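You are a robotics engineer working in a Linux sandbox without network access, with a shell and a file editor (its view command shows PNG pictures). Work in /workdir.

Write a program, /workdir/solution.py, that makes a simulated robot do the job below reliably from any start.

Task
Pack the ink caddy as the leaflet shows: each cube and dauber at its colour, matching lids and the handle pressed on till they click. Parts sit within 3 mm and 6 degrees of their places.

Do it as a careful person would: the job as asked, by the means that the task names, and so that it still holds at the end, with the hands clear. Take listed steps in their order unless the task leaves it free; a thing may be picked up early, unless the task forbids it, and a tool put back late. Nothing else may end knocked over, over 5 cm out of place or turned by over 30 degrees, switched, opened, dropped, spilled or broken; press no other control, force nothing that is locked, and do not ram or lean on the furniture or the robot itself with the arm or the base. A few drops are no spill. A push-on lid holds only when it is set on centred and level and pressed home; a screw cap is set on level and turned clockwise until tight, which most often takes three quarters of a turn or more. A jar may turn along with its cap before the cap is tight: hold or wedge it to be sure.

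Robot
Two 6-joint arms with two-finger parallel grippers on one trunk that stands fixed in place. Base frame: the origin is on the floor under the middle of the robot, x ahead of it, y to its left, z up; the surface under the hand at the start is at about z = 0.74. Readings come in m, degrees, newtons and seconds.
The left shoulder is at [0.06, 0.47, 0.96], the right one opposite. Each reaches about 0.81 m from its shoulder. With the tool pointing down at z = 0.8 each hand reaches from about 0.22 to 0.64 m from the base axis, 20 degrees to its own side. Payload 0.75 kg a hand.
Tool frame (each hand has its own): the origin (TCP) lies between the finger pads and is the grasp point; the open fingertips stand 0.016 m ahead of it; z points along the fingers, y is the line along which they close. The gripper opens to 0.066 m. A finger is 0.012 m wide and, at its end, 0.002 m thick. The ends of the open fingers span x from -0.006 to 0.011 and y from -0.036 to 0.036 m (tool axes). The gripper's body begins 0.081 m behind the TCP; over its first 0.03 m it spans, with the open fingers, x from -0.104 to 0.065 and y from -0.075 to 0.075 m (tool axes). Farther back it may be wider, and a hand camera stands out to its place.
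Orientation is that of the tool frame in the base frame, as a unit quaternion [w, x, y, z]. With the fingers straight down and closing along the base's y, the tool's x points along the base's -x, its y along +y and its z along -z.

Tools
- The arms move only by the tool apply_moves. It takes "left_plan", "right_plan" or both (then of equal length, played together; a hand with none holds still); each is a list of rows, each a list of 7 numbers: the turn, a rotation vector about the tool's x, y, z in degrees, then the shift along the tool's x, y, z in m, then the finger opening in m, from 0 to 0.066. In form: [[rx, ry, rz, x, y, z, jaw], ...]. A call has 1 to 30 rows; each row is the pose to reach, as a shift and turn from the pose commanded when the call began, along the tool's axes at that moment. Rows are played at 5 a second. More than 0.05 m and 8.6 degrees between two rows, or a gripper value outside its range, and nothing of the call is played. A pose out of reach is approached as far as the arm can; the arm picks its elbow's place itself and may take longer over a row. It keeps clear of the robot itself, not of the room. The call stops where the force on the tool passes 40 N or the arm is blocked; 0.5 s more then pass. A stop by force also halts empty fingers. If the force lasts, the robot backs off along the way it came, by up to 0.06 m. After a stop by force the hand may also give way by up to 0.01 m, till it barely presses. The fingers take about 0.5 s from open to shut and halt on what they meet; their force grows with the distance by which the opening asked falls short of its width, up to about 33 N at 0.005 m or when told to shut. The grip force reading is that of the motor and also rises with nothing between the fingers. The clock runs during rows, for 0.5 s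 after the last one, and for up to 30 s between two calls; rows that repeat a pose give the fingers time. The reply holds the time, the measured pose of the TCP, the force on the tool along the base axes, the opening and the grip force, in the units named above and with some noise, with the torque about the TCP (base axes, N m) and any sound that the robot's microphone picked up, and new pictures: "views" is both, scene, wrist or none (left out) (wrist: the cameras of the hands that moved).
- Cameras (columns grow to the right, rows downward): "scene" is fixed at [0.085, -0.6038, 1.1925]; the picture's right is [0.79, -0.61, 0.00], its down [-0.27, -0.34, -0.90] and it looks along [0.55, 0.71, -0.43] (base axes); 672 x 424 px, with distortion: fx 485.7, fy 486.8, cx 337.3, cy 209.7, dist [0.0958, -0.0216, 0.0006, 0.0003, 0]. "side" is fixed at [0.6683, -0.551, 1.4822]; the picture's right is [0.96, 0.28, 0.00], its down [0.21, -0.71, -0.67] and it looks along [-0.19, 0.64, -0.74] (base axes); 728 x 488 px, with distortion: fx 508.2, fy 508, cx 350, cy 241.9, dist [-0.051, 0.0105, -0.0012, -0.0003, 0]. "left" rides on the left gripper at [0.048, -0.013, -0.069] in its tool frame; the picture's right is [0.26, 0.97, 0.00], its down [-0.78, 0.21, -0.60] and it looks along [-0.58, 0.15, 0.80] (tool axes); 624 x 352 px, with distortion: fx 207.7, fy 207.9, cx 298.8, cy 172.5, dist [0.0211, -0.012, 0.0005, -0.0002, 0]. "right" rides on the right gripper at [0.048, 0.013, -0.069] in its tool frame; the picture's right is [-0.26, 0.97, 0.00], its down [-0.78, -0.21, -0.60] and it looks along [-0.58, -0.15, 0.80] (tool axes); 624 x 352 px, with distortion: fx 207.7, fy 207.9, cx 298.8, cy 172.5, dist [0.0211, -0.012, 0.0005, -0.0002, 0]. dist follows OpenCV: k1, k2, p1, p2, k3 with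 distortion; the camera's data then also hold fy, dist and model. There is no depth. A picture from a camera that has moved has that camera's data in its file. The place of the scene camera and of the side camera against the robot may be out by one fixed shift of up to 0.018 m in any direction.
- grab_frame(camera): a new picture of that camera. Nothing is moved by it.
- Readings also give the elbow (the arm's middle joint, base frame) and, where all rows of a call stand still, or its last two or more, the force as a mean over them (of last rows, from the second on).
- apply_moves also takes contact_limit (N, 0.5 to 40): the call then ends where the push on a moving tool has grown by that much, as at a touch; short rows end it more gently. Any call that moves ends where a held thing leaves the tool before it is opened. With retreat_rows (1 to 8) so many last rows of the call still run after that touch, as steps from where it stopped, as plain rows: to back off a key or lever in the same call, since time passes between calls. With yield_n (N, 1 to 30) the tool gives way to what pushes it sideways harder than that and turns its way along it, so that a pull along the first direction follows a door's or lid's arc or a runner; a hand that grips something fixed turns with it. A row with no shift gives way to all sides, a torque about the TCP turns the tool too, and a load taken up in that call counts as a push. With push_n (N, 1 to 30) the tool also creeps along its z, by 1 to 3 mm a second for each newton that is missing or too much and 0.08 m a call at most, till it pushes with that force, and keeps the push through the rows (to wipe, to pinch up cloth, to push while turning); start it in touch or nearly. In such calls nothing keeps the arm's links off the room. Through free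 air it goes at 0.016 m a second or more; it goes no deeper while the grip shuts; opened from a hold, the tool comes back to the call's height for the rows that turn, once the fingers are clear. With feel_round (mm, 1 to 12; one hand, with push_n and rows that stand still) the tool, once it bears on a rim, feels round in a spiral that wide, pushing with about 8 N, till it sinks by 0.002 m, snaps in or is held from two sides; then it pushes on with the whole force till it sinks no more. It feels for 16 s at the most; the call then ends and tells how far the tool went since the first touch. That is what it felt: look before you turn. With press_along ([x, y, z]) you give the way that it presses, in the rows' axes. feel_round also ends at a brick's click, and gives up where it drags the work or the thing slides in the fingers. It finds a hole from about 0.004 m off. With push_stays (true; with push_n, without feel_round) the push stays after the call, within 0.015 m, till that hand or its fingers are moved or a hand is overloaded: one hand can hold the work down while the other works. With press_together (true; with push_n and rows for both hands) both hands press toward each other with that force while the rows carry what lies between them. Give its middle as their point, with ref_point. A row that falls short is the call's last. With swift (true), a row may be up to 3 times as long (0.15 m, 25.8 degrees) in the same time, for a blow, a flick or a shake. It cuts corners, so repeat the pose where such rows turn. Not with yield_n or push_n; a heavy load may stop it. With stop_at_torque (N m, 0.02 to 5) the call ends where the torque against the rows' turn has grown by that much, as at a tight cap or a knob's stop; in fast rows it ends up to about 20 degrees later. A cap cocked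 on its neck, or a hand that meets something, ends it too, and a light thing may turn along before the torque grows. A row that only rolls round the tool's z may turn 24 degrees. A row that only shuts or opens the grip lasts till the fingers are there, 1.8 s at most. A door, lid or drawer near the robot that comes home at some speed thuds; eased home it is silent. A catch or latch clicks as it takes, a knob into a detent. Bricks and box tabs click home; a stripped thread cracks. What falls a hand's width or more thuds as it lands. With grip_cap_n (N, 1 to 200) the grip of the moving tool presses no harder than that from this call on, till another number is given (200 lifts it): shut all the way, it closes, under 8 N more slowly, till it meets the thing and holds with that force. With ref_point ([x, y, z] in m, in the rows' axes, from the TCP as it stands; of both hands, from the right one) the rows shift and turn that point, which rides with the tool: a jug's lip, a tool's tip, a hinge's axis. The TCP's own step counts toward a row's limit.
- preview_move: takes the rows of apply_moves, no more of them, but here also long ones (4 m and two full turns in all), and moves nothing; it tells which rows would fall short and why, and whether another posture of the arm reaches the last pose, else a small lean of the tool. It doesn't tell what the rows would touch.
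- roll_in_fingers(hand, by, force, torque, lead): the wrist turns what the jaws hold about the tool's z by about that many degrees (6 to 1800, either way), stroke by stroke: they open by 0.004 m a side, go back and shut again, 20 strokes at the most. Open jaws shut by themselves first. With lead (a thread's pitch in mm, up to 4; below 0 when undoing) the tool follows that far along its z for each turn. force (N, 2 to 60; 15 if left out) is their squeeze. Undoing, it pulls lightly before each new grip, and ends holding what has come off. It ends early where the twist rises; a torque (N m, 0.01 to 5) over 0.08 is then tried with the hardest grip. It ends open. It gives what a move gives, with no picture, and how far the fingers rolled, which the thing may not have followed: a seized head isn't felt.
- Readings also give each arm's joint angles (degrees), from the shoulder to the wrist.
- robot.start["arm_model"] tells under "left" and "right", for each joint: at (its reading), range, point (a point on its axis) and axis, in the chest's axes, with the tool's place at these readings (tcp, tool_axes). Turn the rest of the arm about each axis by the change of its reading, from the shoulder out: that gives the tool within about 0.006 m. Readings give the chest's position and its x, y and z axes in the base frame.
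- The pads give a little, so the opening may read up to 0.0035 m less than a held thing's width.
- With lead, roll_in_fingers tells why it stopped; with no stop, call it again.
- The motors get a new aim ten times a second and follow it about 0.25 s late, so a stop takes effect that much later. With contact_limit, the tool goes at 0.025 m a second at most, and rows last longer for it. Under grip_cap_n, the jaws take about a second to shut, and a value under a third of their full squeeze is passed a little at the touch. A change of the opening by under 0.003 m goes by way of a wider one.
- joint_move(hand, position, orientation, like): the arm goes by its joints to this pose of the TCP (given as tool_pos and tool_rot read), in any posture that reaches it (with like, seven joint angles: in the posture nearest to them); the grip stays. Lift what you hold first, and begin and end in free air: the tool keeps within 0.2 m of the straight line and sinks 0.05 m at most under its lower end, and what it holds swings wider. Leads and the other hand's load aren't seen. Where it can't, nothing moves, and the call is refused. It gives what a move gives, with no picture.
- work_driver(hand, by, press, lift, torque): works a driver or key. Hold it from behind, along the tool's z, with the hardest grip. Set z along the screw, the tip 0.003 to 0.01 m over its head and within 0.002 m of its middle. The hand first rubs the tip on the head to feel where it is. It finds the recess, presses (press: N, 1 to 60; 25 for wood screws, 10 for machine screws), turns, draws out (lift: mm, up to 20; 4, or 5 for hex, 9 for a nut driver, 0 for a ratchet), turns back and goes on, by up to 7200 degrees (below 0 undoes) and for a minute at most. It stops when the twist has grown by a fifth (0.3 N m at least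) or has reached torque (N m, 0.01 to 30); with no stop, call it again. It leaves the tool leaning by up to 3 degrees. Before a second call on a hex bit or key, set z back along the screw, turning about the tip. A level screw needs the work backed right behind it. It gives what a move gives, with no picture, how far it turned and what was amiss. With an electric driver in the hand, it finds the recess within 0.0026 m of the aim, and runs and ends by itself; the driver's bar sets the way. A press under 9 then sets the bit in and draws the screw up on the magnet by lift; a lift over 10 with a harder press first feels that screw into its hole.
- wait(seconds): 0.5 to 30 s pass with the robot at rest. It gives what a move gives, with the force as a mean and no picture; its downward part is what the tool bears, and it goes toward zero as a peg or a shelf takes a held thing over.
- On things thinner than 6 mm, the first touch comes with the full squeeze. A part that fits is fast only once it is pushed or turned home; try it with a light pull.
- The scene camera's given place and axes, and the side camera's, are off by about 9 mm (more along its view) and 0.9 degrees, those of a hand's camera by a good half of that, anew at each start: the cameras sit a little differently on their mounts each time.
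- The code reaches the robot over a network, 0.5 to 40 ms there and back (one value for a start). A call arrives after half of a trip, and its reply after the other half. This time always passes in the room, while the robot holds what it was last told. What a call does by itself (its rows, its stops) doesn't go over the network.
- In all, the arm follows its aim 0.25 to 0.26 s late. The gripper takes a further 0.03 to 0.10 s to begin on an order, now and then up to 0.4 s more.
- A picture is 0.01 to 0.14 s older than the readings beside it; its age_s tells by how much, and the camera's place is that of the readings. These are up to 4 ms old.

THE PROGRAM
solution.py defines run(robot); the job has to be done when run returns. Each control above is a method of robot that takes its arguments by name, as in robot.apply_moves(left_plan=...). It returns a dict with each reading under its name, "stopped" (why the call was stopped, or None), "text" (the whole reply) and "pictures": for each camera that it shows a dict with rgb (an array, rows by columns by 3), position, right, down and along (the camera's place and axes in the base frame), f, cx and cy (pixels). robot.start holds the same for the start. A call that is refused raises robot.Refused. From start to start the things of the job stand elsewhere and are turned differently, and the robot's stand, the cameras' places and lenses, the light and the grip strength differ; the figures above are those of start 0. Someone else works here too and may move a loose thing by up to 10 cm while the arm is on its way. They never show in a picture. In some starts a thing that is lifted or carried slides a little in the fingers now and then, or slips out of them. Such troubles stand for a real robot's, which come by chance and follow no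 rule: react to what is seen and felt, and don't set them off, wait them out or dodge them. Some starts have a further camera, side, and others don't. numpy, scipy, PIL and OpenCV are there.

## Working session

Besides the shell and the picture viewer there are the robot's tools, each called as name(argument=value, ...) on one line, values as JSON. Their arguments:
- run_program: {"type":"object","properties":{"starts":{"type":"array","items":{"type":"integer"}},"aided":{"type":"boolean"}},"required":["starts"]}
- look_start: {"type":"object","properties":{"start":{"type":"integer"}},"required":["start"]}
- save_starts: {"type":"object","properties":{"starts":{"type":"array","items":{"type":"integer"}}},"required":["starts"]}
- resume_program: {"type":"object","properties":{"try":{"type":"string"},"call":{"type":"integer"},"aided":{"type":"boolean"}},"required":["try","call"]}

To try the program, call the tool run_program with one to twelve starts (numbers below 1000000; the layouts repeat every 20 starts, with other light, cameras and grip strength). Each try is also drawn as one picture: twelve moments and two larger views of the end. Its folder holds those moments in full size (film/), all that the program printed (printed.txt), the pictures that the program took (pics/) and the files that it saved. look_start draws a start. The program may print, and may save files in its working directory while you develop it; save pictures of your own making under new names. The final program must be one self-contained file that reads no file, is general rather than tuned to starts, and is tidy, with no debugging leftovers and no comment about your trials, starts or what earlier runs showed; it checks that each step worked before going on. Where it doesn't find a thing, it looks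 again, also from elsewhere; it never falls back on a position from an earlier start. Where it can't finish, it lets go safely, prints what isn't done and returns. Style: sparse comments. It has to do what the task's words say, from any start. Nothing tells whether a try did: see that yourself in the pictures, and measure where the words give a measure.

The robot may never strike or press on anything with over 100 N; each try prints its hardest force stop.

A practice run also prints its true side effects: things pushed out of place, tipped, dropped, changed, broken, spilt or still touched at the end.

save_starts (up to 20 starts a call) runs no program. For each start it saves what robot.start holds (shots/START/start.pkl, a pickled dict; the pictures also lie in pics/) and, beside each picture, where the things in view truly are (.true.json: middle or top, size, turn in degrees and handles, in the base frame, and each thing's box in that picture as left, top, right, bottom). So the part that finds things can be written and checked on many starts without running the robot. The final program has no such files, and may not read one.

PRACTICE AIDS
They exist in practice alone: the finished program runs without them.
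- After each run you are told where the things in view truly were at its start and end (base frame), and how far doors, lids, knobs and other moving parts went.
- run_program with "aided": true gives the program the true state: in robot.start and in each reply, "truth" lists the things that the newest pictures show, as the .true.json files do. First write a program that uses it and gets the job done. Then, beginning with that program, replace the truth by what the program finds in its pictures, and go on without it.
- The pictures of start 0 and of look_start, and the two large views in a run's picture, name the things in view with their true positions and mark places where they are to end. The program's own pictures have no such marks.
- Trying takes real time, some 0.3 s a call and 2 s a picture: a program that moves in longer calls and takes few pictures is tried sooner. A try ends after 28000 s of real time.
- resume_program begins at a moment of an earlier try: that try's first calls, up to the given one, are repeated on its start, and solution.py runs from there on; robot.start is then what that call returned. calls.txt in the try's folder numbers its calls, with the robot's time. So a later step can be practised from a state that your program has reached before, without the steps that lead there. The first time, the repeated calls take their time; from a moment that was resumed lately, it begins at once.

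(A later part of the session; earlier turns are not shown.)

```bash
cd /workdir; ls; cat mk.sh; cat cfg.py; wc -l src/*
```

```text
C7.pkl
__pycache__
a1.py
a10.py
a11.py
a12.py
a13.py
a2.py
a3.py
a4.py
a5.py
a6.py
a7.py
a8.py
a9.py
b1.py
b10.py
b11.py
b12.py
b13.py
b14.py
b15.py
b16.py
b17.py
b2.py
b3.py
b4.py
b5.py
b6.py
b7.py
b8.py
b9.py
bench
bench.py
c7.pkl
caddyfit.pkl
cal0.pkl
cal7.pkl
cfg.py
dev
dv.py
e1.py
e2.py
ed.py
ev.py
exp1.py
exp10.py
exp11.py
exp12.py
exp2.py
exp3.py
exp4.py
exp5.py
exp6.py
exp7.py
exp8.py
exp9.py
exp_common.py
fitcaddy.py
h1.py
h2.py
h3.py
h65.pkl
h65b.pkl
handle.pkl
held2.pkl
lg.py
m7.pkl
mk.sh
mkbench.py
mont.py
p1.py
p2.py
p3.py
p4.py
p5.py
p6.py
p7.py
pics
rec.py
runs
s1.py
s2.py
s3.py
shots
show_truth.py
solution.py
src
src_ctx11
src_ctx12
src_ctx13
src_ctx4
src_ctx5
src_ctx7
src_ctx8
st1.py
st2.py
start0
state1.pkl
state2.pkl
sv.py
t1.py
t10.py
t11.py
t12.py
t13.py
t14.py
t15.py
t16.py
t17.py
t18.py
t19.py
t2.py
t20.py
t21.py
t22.py
t23.py
t24.py
t25.py
t26.py
t27.py
t28.py
t29.py
t3.py
t30.py
t4.py
t5.py
t6.py
t7.py
t8.py
t9.py
u1.py
u10.py
u11.py
u12.py
u13.py
u14.py
u15.py
u16.py
u17.py
u18.py
u19.py
u2.py
u3.py
u4.py
u5.py
u6.py
u7.py
u8.py
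u9.py
v
w1.py
w2.py
w3.py
w4.py
w5.py
x1.py
x2.py
x3.py
y1.py
y10.py
y11.py
y12.py
y2.py
y3.py
y4.py
y5.py
y6.py
y7.py
y8.py
y9.py
z1.py
z10.py
z11.py
z12.py
z2.py
z3.py
z4.py
z5.py
z6.py
z7.py
z8.py
z9.py
#!/bin/bash
# mk.sh: dev build (with logging);  mk.sh final: the plain program
cd /workdir
if [ "$1" = final ]; then cat src/[a-z]_*.py > solution.py; else cat src/[a-z]_*.py rec.py > solution.py; fi
python -m py_compile solution.py
most=950
def drops(dice, scene):
    due = {str(group[int(dice.integers(6))]): int(dice.integers(3, 50)) for group in (scene.cubes, scene.lids, scene.daubers)}
    if dice.random() < 0.34:
        due["handle"] = int(dice.integers(3, 50))
    return due
   213 src/a_geometry.py
   196 src/b_vision.py
   152 src/c_caddy.py
    76 src/d_hand.py
    66 src/e_calibration.py
   328 src/f_parts.py
   182 src/g_arm.py
   256 src/h_scene.py
   161 src/i_plan.py
   473 src/j_job.py
  2103 total
```

```bash
cd /workdir; cat src/j_job.py
```

```text
# ---------------------------------------------------------------- the job

SURVEY = {"right": [(0.58, -0.15), (0.56, -0.36), (0.45, -0.36), (0.45, -0.15), (0.32, -0.13), (0.32, -0.36)],
          "left": [(0.32, 0.18), (0.48, 0.2), (0.65, 0.23), (0.67, 0.43), (0.49, 0.43), (0.34, 0.42)]}
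OUTSKIRTS = [(0.52, 0.03), (0.33, 0), (0.76, 0.36), (0.6, 0.55), (0.42, 0.56), (0.68, -0.26), (0.5, -0.52), (0.34, -0.52)]
NUDGES = np.array([(0, 0), (0, 0), (1.5, 0), (-1.5, 0), (0, 1.5), (0, -1.5)]) * MM
MOST_MOVES = 12


class Job:
    def __init__(self, robot):
        self.robot, self.calibration, self.scene = robot, Calibration(), Scene()
        self.planner = Planner(self.scene, self.calibration)
        self.arms = {hand: Arm(robot, hand, self.calibration) for hand in SIDE}
        self.marks, self.random = itertools.count(), np.random.default_rng(0)
        self.arm, self.caddy_known, self.troubled = self.arms["left"], False, False

    @property
    def clicks(self):
        """How many parts have been heard to click on and not to come off."""
        return sum(arm.clicks for arm in self.arms.values())

    @property
    def latched(self):
        return [part for part in self.scene.parts if part.packed and part.clicks]

    @property
    def hands(self):
        """Both hands; first the one that travelled last."""
        return sorted(SIDE, key=lambda hand: hand != self.arm.hand)

    # getting about

    def travel(self, arm, T):
        """Goes to a pose, as low as it can while keeping well clear of everything."""
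        outline, obstacles, start, best = arm.outline(), self.scene.obstacles(), arm.target, (None, -np.inf)
        for height in TABLE + np.arange(0.075, 0.25, 0.015):
            ends = [moved(A, max(0, height - apply(A, outline)[:, 2].min()) * Z) for A in (start, T)]
            path = arc(arm.hand, *arm.joints_for(np.array(ends)))
            points = apply(np.array([self.calibration.tool(arm.hand, q) for q in path]), outline)
            room = min(points[..., 2].min() - TABLE - 0.05, gaps(obstacles, points).min())
            best = better(best, (arm.line(start, ends[0]) + path + arm.line(ends[1], T), room - height / 50))
            if room > 0.014:
                break
        self.arm = arm
        arm.play(best[0])

    def clear_hands(self):
        for hand in self.hands:
            if not self.arms[hand].parked:
                self.travel(self.arms[hand], parking(hand))

    def use(self, hand):
        """Gives an arm to work with, once the other is out of its way."""
        if not self.arms[OTHER[hand]].parked:
            self.clear_hands()
        return self.arms[hand]

    def behold(self, spot, distance, swerve=0, hands=tuple(SIDE)):
        hand, tool = self.planner.vantage(np.array([*spot[:2], TABLE + 0.01]), distance, swerve, hands)
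        arm = self.use(hand)
        arm.jaw = OPEN
        self.travel(arm, tool)
        return arm.look()

    # looking

    def learn_mount(self, arm):
        best = Fit(None)
        for heading in (0, 30, -30, 60):
            arm.play(arc(arm.hand, arm.aim, arm.joints_for(parking(arm.hand) @ frame(rz(rad(heading))))))
            best = max(best, fit_fingers(arm.picture(), arm.hand), key=lambda fit: fit.share)
            if best.share > 0.85:
                break
        if best.share < 0.75:
            raise Setback(f"the {arm.hand} camera doesn't show the fingers")
        self.calibration.add_fingers(arm.hand, best)

    def sight_caddy(self, hand, mark, guess, stations):
        """Looks at the caddy from these distances and sides, and notes what is seen for the calibration."""
        views, poses = [], []
        for distance, swerve in stations:
            view, fit = self.behold(guess[:3, 3], distance, swerve * SIDE[hand], [hand]), Fit(None)
            if self.scene.caddy is not None:
                fit = fit_pose([view], caddy_edges, guess, spread(3, 10), (10, 8, 6, 4, 3, 2, 2), self.scene.screens(None, guess))
            if fit.share < 0.7:
                fit = max(fit, seek_caddy(view, guess, self.scene.cargo()), key=lambda fit: fit.count)
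            if fit.share > 0.55 and fit.count > 80 or fit.share > 0.68 and fit.count > 45:
                self.calibration.add_sighting(mark, view, fit)
                self.scene.put_caddy(fit.pose)
                guess, views, poses = self.scene.caddy, views + [view], poses + [fit.pose]
                if len(views) == 2:
                    self.calibration.whites.setdefault(hand, caddy_white(views, poses))
                    return views
        raise CaddyLost("the caddy is not to be seen")

    def locate_caddy(self, guess):
        """Finds the caddy with both hands, calibrates them on it and reads its colours."""
        mark, views = next(self.marks), []
        for hand in self.hands:
            views += self.sight_caddy(hand, mark, guess, [(0.18, 30), (0.12, -20), (0.22, 0), (0.15, 10), (0.26, -30)])
            guess = self.scene.caddy
        self.recalibrate(views)
        if not self.calibration.agrees(mark):
            self.calibration.forget(mark)
            raise CaddyLost("the views of the caddy disagree")
        self.scene.put_caddy(self.calibration.pose_of(mark))
        self.scene.assign(read_slots(views, self.scene.caddy))
        self.caddy_known = True
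        return mark, views

    def recalibrate(self, views):
        self.calibration.solve()
        for view in views:
            self.calibration.place(view)

    def survey(self):
        scene = self.scene
        for arm in self.arms.values():
            self.learn_mount(arm)
        mark, views = self.locate_caddy(flat(0.5, 0.02))
        for hand in self.hands:
            views += [self.behold(spot, 0.18, 15 * SIDE[hand], [hand]) for spot in SURVEY[hand]]
        for hand, mat in scene.mats.items():
            mat.pose = seek_mat(views, hand)
            for view in views:
                fit = fit_pose([view], mat.edges, mat.pose, spread(1, 6), (10, 8, 6, 4, 3, 2, 2))
                if fit.share > 0.6 and fit.count > 40:
                    self.calibration.add_sighting(hand, view, fit)
        self.recalibrate(views)
        scene.put_caddy(self.calibration.pose_of(mark))
        scene.leaflet = seek_leaflet(views)
        for hand, mat in scene.mats.items():
            if hand not in self.calibration.places:
                raise Setback(f"the {hand} mat is not to be seen")
            mat.pose = self.calibration.pose_of(hand)
        scene.handle.pose, scene.handle.lost = scene.seats(scene.handle)[0], False
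        for part in scene.parts[:-1]:
            pose, score = scene.find(part, views)
            if score > FOUND:
                part.pose, part.lost = pose, False
            self.robot.wait(seconds=0.5)

    def search(self, part):
        """Looks for a part, from where it was last or the like of it lie outward; what is seen is checked from another side."""
        scene, best = self.scene, (None, FOUND)
        start = scene.mats["right" if part.clicks else "left"].pose[:2, 3] if part.pose is None else part.middle[:2]
        for spot in sorted([start, *SURVEY["left"], *SURVEY["right"], *OUTSKIRTS], key=lambda spot: norm(start - spot)):
            swerve = self.random.uniform(10, 35) * self.random.choice((1, -1))
            view = self.behold(spot + self.random.uniform(-0.02, 0.02, 2), 0.15 + part.height / 2, swerve)
            pose, score = scene.find(part, [view]) if part.pose is None else scene.trace(part, part.pose, [view], np.inf)
            if score > 0.7 * FOUND:
                second = self.behold(pose[:3, 3], 0.11 + part.height / 2, -swerve, [view.hand])
                best = better(best, scene.trace(part, pose, [view, second], 0.05))
            if best[1] > SURE:
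                break
        if best[0] is None:
            raise Setback("it is not to be seen")
        part.pose, part.lost = best[0], False

    def looks_seated(self, part):
        """Whether a close look from one of several sides shows the part in its place, or none shows it to be missing."""
        scene, verdicts = self.scene, []
        for swerve in (20, -20, 55, -55):
            if not any(verdicts):
                view = self.behold(apply(scene.caddy, part.place[:3, 3]), 0.13 + 0.05 * scene.handle.handled, swerve)
                verdicts.append(scene.seated(part, view, scene.follow_caddy(view)))
        return any(verdicts) or False not in verdicts

    def inspect(self):
        """Presses home what was heard to come off, and looks the packed parts over; those out of place have to be sought."""
        scene = self.scene
        for part in reversed(self.latched):
            if self.clicks < len(self.latched):
                self.press(part)
        covered = [cube for cube, lid in zip(scene.cubes, scene.lids) if lid.packed]
        verdicts = {part: [] for part in scene.parts if part.packed and part not in covered}
        for hand, swerve in itertools.product(self.hands, (25, -25)):
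            if verdicts:
                view = self.behold(scene.caddy[:3, 3], 0.17, swerve * SIDE[hand], [hand])
                caddy = scene.follow_caddy(view)
                verdicts = {part: [*earlier, verdict] for part, earlier in verdicts.items()
                            if not (verdict := scene.seated(part, view, caddy))}
        missing = [part for part in verdicts if False in verdicts[part] and not self.looks_seated(part)]
        for part in missing:
            part.packed, part.lost = False, True
        if missing:
            raise Setback("not in place: " + ", ".join(map(str, missing)))

    # handling

    def pick(self, arm, part, move):
        scene, grasp = self.scene, move.grasp
        part.pose, arm.jaw, arm.grasp = move.source, move.opening, grasp
        tool = part.pose @ grasp.tool
        self.travel(arm, moved(tool, 0.065 * unit(grasp.way_out(tool) - tool[:3, 2])))
        scene.update(arm.look(), part)
        tool, (distance, angle) = part.pose @ grasp.tool, apart(part.pose, move.source)
        blocked = gaps(scene.things(part), apply(tool[None], gripper(arm.jaw))).min() < 0
        if part.lost or distance > 0.012 or angle > 12 or blocked:
            raise Setback("things are not as they were last seen")
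        arm.slide(moved(tool, 0.02 * grasp.way_out(tool)))
        pose, score = scene.trace(part, part.pose, [arm.look()], 0.025)
        distance, angle = apart(pose, part.pose)
        if score < 0.7 * FOUND or distance > 0.012 or angle > 15:
            part.pose, part.lost = (pose, False) if score > FOUND else (part.pose, True)
            raise Setback("it is not as it seemed")
        part.pose, part.handled, tool = pose, True, pose @ grasp.tool
        arm.slide(moved(tool, 0.016 * grasp.way_out(tool)))
        arm.work([(tool, 0 * Z)], 5 * MM)
        miss = (tool - arm.pose)[:3, 3]
        if 4 * MM < norm(miss - MM * Z) < 8 * MM:
            arm.work([(moved(tool, 0.5 * miss), 0 * Z)], 5 * MM)
        if norm((tool - arm.pose)[:3, 3] - MM * Z) > 4.5 * MM:
            raise Setback("the fingers don't get round it")
        hold = grasp.centred(inv(arm.pose) @ part.pose)
        arm.grip(0)
        if not -3.6 * MM < arm.opening - grasp.width < 0:
            arm.grip(move.opening)
            part.lost = True
            raise Setback("the fingers don't hold it squarely")
        arm.load, arm.hold = part, hold
        part.pose, part.lost = None, True
        arm.slide(moved(arm.pose, 0.025 * upward(tool)), 0.008)

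    def check_hold(self, arm, views):
        """Measures how the part sits in the fingers. Gives how well that shows."""
        fit = arm.load.fit_held(views, arm.pose, arm.hold)
        if fit.share > SURE:
            arm.hold = fit.pose
        return fit.share

    def release(self, arm, opening, way, force=0 * Z):
        part = arm.load
        arm.relax(force)
        part.pose, arm.load = arm.pose @ arm.hold, None
        arm.grip(opening)
        arm.slide(moved(arm.pose, 0.045 * way), 0.015)

    def put_down(self, arm, target):
        part = arm.load
        self.travel(arm, moved(target, 0.018 * Z) @ inv(arm.hold))
        self.check_hold(arm, [arm.look()])
        with suppress(Setback):
            arm.slide(moved(target, 0.01 * Z) @ inv(arm.hold))
            arm.work([(moved(target, -MM * Z) @ inv(arm.hold), -2 * Z)])
        if arm.load:
            self.release(arm, part.width + 13 * MM, -arm.pose[:3, 2])
            part.pose, part.lost = target, False

    def hover(self, arm, place, observer):
        """Brings the load over its place, and measures both. Gives the caddy's pose."""
        scene, part, caddy, plain = self.scene, arm.load, self.scene.caddy, 0
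        planned = caddy @ place @ arm.grasp.tool
        for move in (self.travel, Arm.slide, Arm.slide, Arm.slide):
            tool = caddy @ place @ inv(arm.hold)
            tool = moved(tool, (part.depth + 0.016) * Z + part.aside(caddy, tool))
            distance, angle = apart(arm.pose, tool)
            if plain > SURE and distance < 6 * MM and angle < 4:
                break
            if apart(tool, planned)[1] > 25:
                raise Setback("it has turned in the fingers")
            move(arm, tool if plain > SURE or move is not Arm.slide else moved(tool, 0.012 * Z + self.random.uniform(-8, 8, 3) * MM))
            views, load = [watcher.look() for watcher in (observer, arm) if watcher], part.solids(arm.pose @ arm.hold)
            sights = [scene.follow_caddy(view, load) for view in views]
            caddy = sights[-1]
            for view, seen in zip(views, sights):
                view.pose = caddy @ inv(seen) @ view.pose
            plain = self.check_hold(arm, views)
        if plain < SURE - 0.05 * (1 + part.doubts):
            part.doubts += 1
            raise Setback("it doesn't sit in the fingers as it should")
        return caddy

    def insert(self, arm, place, observer):
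        """Sets the load into its place, trying a little to each side where it doesn't go in."""
        part, clicks, deep = arm.load, self.clicks, 0
        for nudge in NUDGES:
            caddy = self.hover(arm, place, observer)
            goal = caddy @ place @ shift(*nudge)
            corner = np.sign(apply(inv(goal), shoulder(arm.hand))) * [1, 1, 0]
            above, entry, *home = [(goal @ pose @ inv(arm.hold), goal[:3, :3] @ force) for pose, force in part.way_in(corner)]

            def offset():
                return apply(inv(goal), (arm.pose @ arm.hold)[:3, 3])

            def in_line():
                return norm(offset()[:2]) < (3.2 if part.clicks else 6.5) * MM
            arm.settle(above[0])
            arm.work([entry])
            if offset()[2] < part.entered and in_line():
                arm.work(home)
                for force in part.presses:
                    if self.clicks == clicks and offset()[2] > -4 * MM and in_line():
                        arm.work([(home[-1][0], -force * Z)])
                deep += offset()[2] < min(2.5 * MM, part.depth / 3) and in_line()
            if self.clicks == clicks and deep <= part.clicks:
                arm.relax()
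            if self.clicks > clicks or deep > part.clicks:
                return self.scene.put_caddy(moved(caddy, goal[:3, :3] @ np.clip(offset(), -2.5 * MM, 2.5 * MM)))
            arm.slide(moved(arm.pose, (part.depth + 0.01) * Z), 0.008)
        raise Setback("it doesn't go in")

    def press(self, part):
        """Presses a part that sits in its place home with the shut fingertips. Tells whether it clicked."""
        top, clicks = part.place @ shift(z=part.height), self.clicks
        hand, heading, lean = self.planner.hooking(apply(self.scene.caddy, top[:3, 3]), 0 * Z)
        arm = self.use(hand)
        arm.jaw = 0

        def touching(caddy, height):
            return pointing(apply(caddy @ top, height * Z), heading, lean) @ shift(*-TIP)
        self.travel(arm, touching(self.scene.caddy, 0.025))
        caddy = self.scene.follow_caddy(arm.look())
        arm.settle(touching(caddy, 5 * MM))
        for force in (3, 12, 18, 25):
            if self.clicks == clicks:
                arm.work([(touching(caddy, -MM), -force * Z)])
        arm.relax()
        arm.slide(moved(arm.pose, 0.04 * Z), 0.01)
        return self.clicks > clicks

    def transfer(self, part, move):
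        scene, arm, observer = self.scene, self.use(move.hand), None
        place = inv(scene.caddy) @ move.target
        self.pick(arm, part, move)
        if not move.packs:
            return self.put_down(arm, move.target)
        if part is scene.handle:
            observer = self.arms[OTHER[arm.hand]]
            observer.jaw = OPEN
            self.travel(observer, self.planner.lookout(observer.hand, move.target @ inv(arm.hold)))
        clicks = self.clicks
        self.insert(arm, place, observer)
        self.release(arm, part.width + part.leeway, Z, -5 * Z * part.clicks)
        done = self.clicks > clicks
        if not part.clicks:
            with suppress(CaddyLost):
                view = arm.look()
                done = scene.seated(part, view, scene.follow_caddy(view))
        if not (done or self.confirm(part)):
            raise Setback("it isn't firmly in its place")
        scene.note_packed(part)

    def confirm(self, part):
        """Whether a part that lies about in its place is properly there; one that hasn't clicked is pressed home."""
        if part.clicks and self.clicks <= len(self.latched):
            return self.press(part)
        return self.looks_seated(part)

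    def draw_caddy(self):
        """Hooks the shut fingers into one of the caddy's holes and pulls it closer."""
        scene = self.scene
        hook, pull, poses = self.planner.haul()
        lane = [CADDY_BOXES[0].placed(pose) for pose in poses[2:]]
        for part in scene.parts:
            if not (part.lost or part.packed) and min(box.distance(apply(part.pose, part.hull)).min() for box in lane) < 0.012:
                move = self.planner.plan(part, lane)
                if move:
                    return self.transfer(part, move)
        hand, heading, lean = self.planner.hooking(apply(scene.caddy, hook), pull)
        arm = self.use(hand)
        arm.jaw = 0

        def hooked(caddy, height):
            return pointing(apply(caddy, hook + height * Z), heading, lean) @ shift(*-TIP)
        self.travel(arm, hooked(scene.caddy, 0.025))
        caddy = scene.follow_caddy(arm.look())
        arm.settle(hooked(caddy, 3 * MM))
        self.caddy_known, start = False, hooked(caddy, -6 * MM)
        arm.work([(start, -6 * Z)])
        drawing = 6 * unit(pull) - 7 * Z
        arm.work([(start, drawing), (moved(start, pull), drawing)], 6 * MM)
        arm.relax()
        scene.put_caddy(moved(poses[-1], (arm.pose - moved(start, pull))[:3, 3]))
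        arm.slide(moved(arm.pose, 0.04 * Z), 0.01)

    def advance(self, part):
        """Does the next thing that is needed to get a part packed."""
        scene = self.scene
        if norm(scene.caddy[:2, 3] - (BERTH, 0)) > 0.045 and not all(dauber.packed for dauber in scene.daubers) and not scene.handle.packed:
            return self.draw_caddy()
        if part.lost:
            self.search(part)
        goal = scene.caddy @ part.place
        distance, angle = apart(goal, part.like(part.pose, goal))
        if distance < 7 * MM and angle < 8 and self.confirm(part):
            return scene.note_packed(part)
        move = self.planner.plan(part)
        if move and move.packs and part is scene.handle and part.handled:
            self.inspect()
            move = self.planner.plan(part)
        if move:
            return self.transfer(part, move)
        loose = [other for other in scene.parts[:-1] if not (other.lost or other.packed or other is part)]
        for other in sorted(loose, key=lambda other: norm(other.middle - part.middle))[:2]:
            move = norm(other.middle - part.middle) < 0.09 and self.planner.plan(other, part.solids(part.pose))
            if move:
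                return self.transfer(other, move)
        part.lost = True
        raise Setback("no way to take it")

    def withdraw(self):
        """Backs off after a setback, and puts down what is still held."""
        last, other = (self.arms[hand] for hand in self.hands)
        other.synchronise()
        other.relax()
        last.relax()
        last.slide(moved(last.pose, 0.035 * (upward if last.load or not last.grasp else last.grasp.way_out)(last.pose)), 0.01)
        for hand, arm in self.arms.items():
            if arm.load:
                self.put_down(self.use(hand), self.planner.rest_for(arm.load, hand, arm.grasp))
        self.troubled = False

    def recover(self):
        """Puts right what an earlier setback has left undone."""
        if self.troubled:
            self.withdraw()
        if self.scene.caddy is not None and not self.caddy_known:
            self.locate_caddy(self.scene.caddy)
            self.inspect()

    def attempt(self, action, *arguments):
        """Whether the action came through."""
        try:
            self.recover()
            action(*arguments)
            return True
        except (Setback, self.robot.Refused) as setback:
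            print(", ".join([*map(str, arguments), str(setback)]))
            self.troubled, self.caddy_known = True, self.caddy_known and not isinstance(setback, CaddyLost)
            return False

    def work_through(self, steps):
        """Whether all parts of these steps got packed; one that gives trouble waits for the others of its step."""
        while open_steps := [waiting for step in steps if (waiting := [part for part in step if not part.packed])]:
            part = min(open_steps[0], key=lambda part: part.moves // 4)
            if part.moves == MOST_MOVES:
                return False
            part.moves += 1
            self.attempt(self.advance, part)
        return True

    def pack(self):
        """Does the leaflet's steps in their order, each followed by an inspection. Tells whether the last one found no fault."""
        if not any(self.attempt(self.survey) for _ in range(3)):
            return False
        for part in self.scene.parts:
            if part.lost:
                self.attempt(self.search, part)
        steps, sound = [], False
        for step in self.scene.steps:
            steps.append(step)
            for _ in range(3):
                if not self.work_through(steps):
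                    return False
                if sound := self.attempt(self.inspect):
                    break
        return sound

    def finish(self):
        self.caddy_known = True
        for _ in range(4):
            if self.attempt(self.clear_hands):
                break


def run(robot):
    job = Job(robot)
    sound = job.pack()
    job.finish()
    undone = [str(part) for part in job.scene.parts if not part.packed]
    print("The caddy is packed." if sound else "Not done: " + ", ".join(undone + ["the last inspection"]))
```

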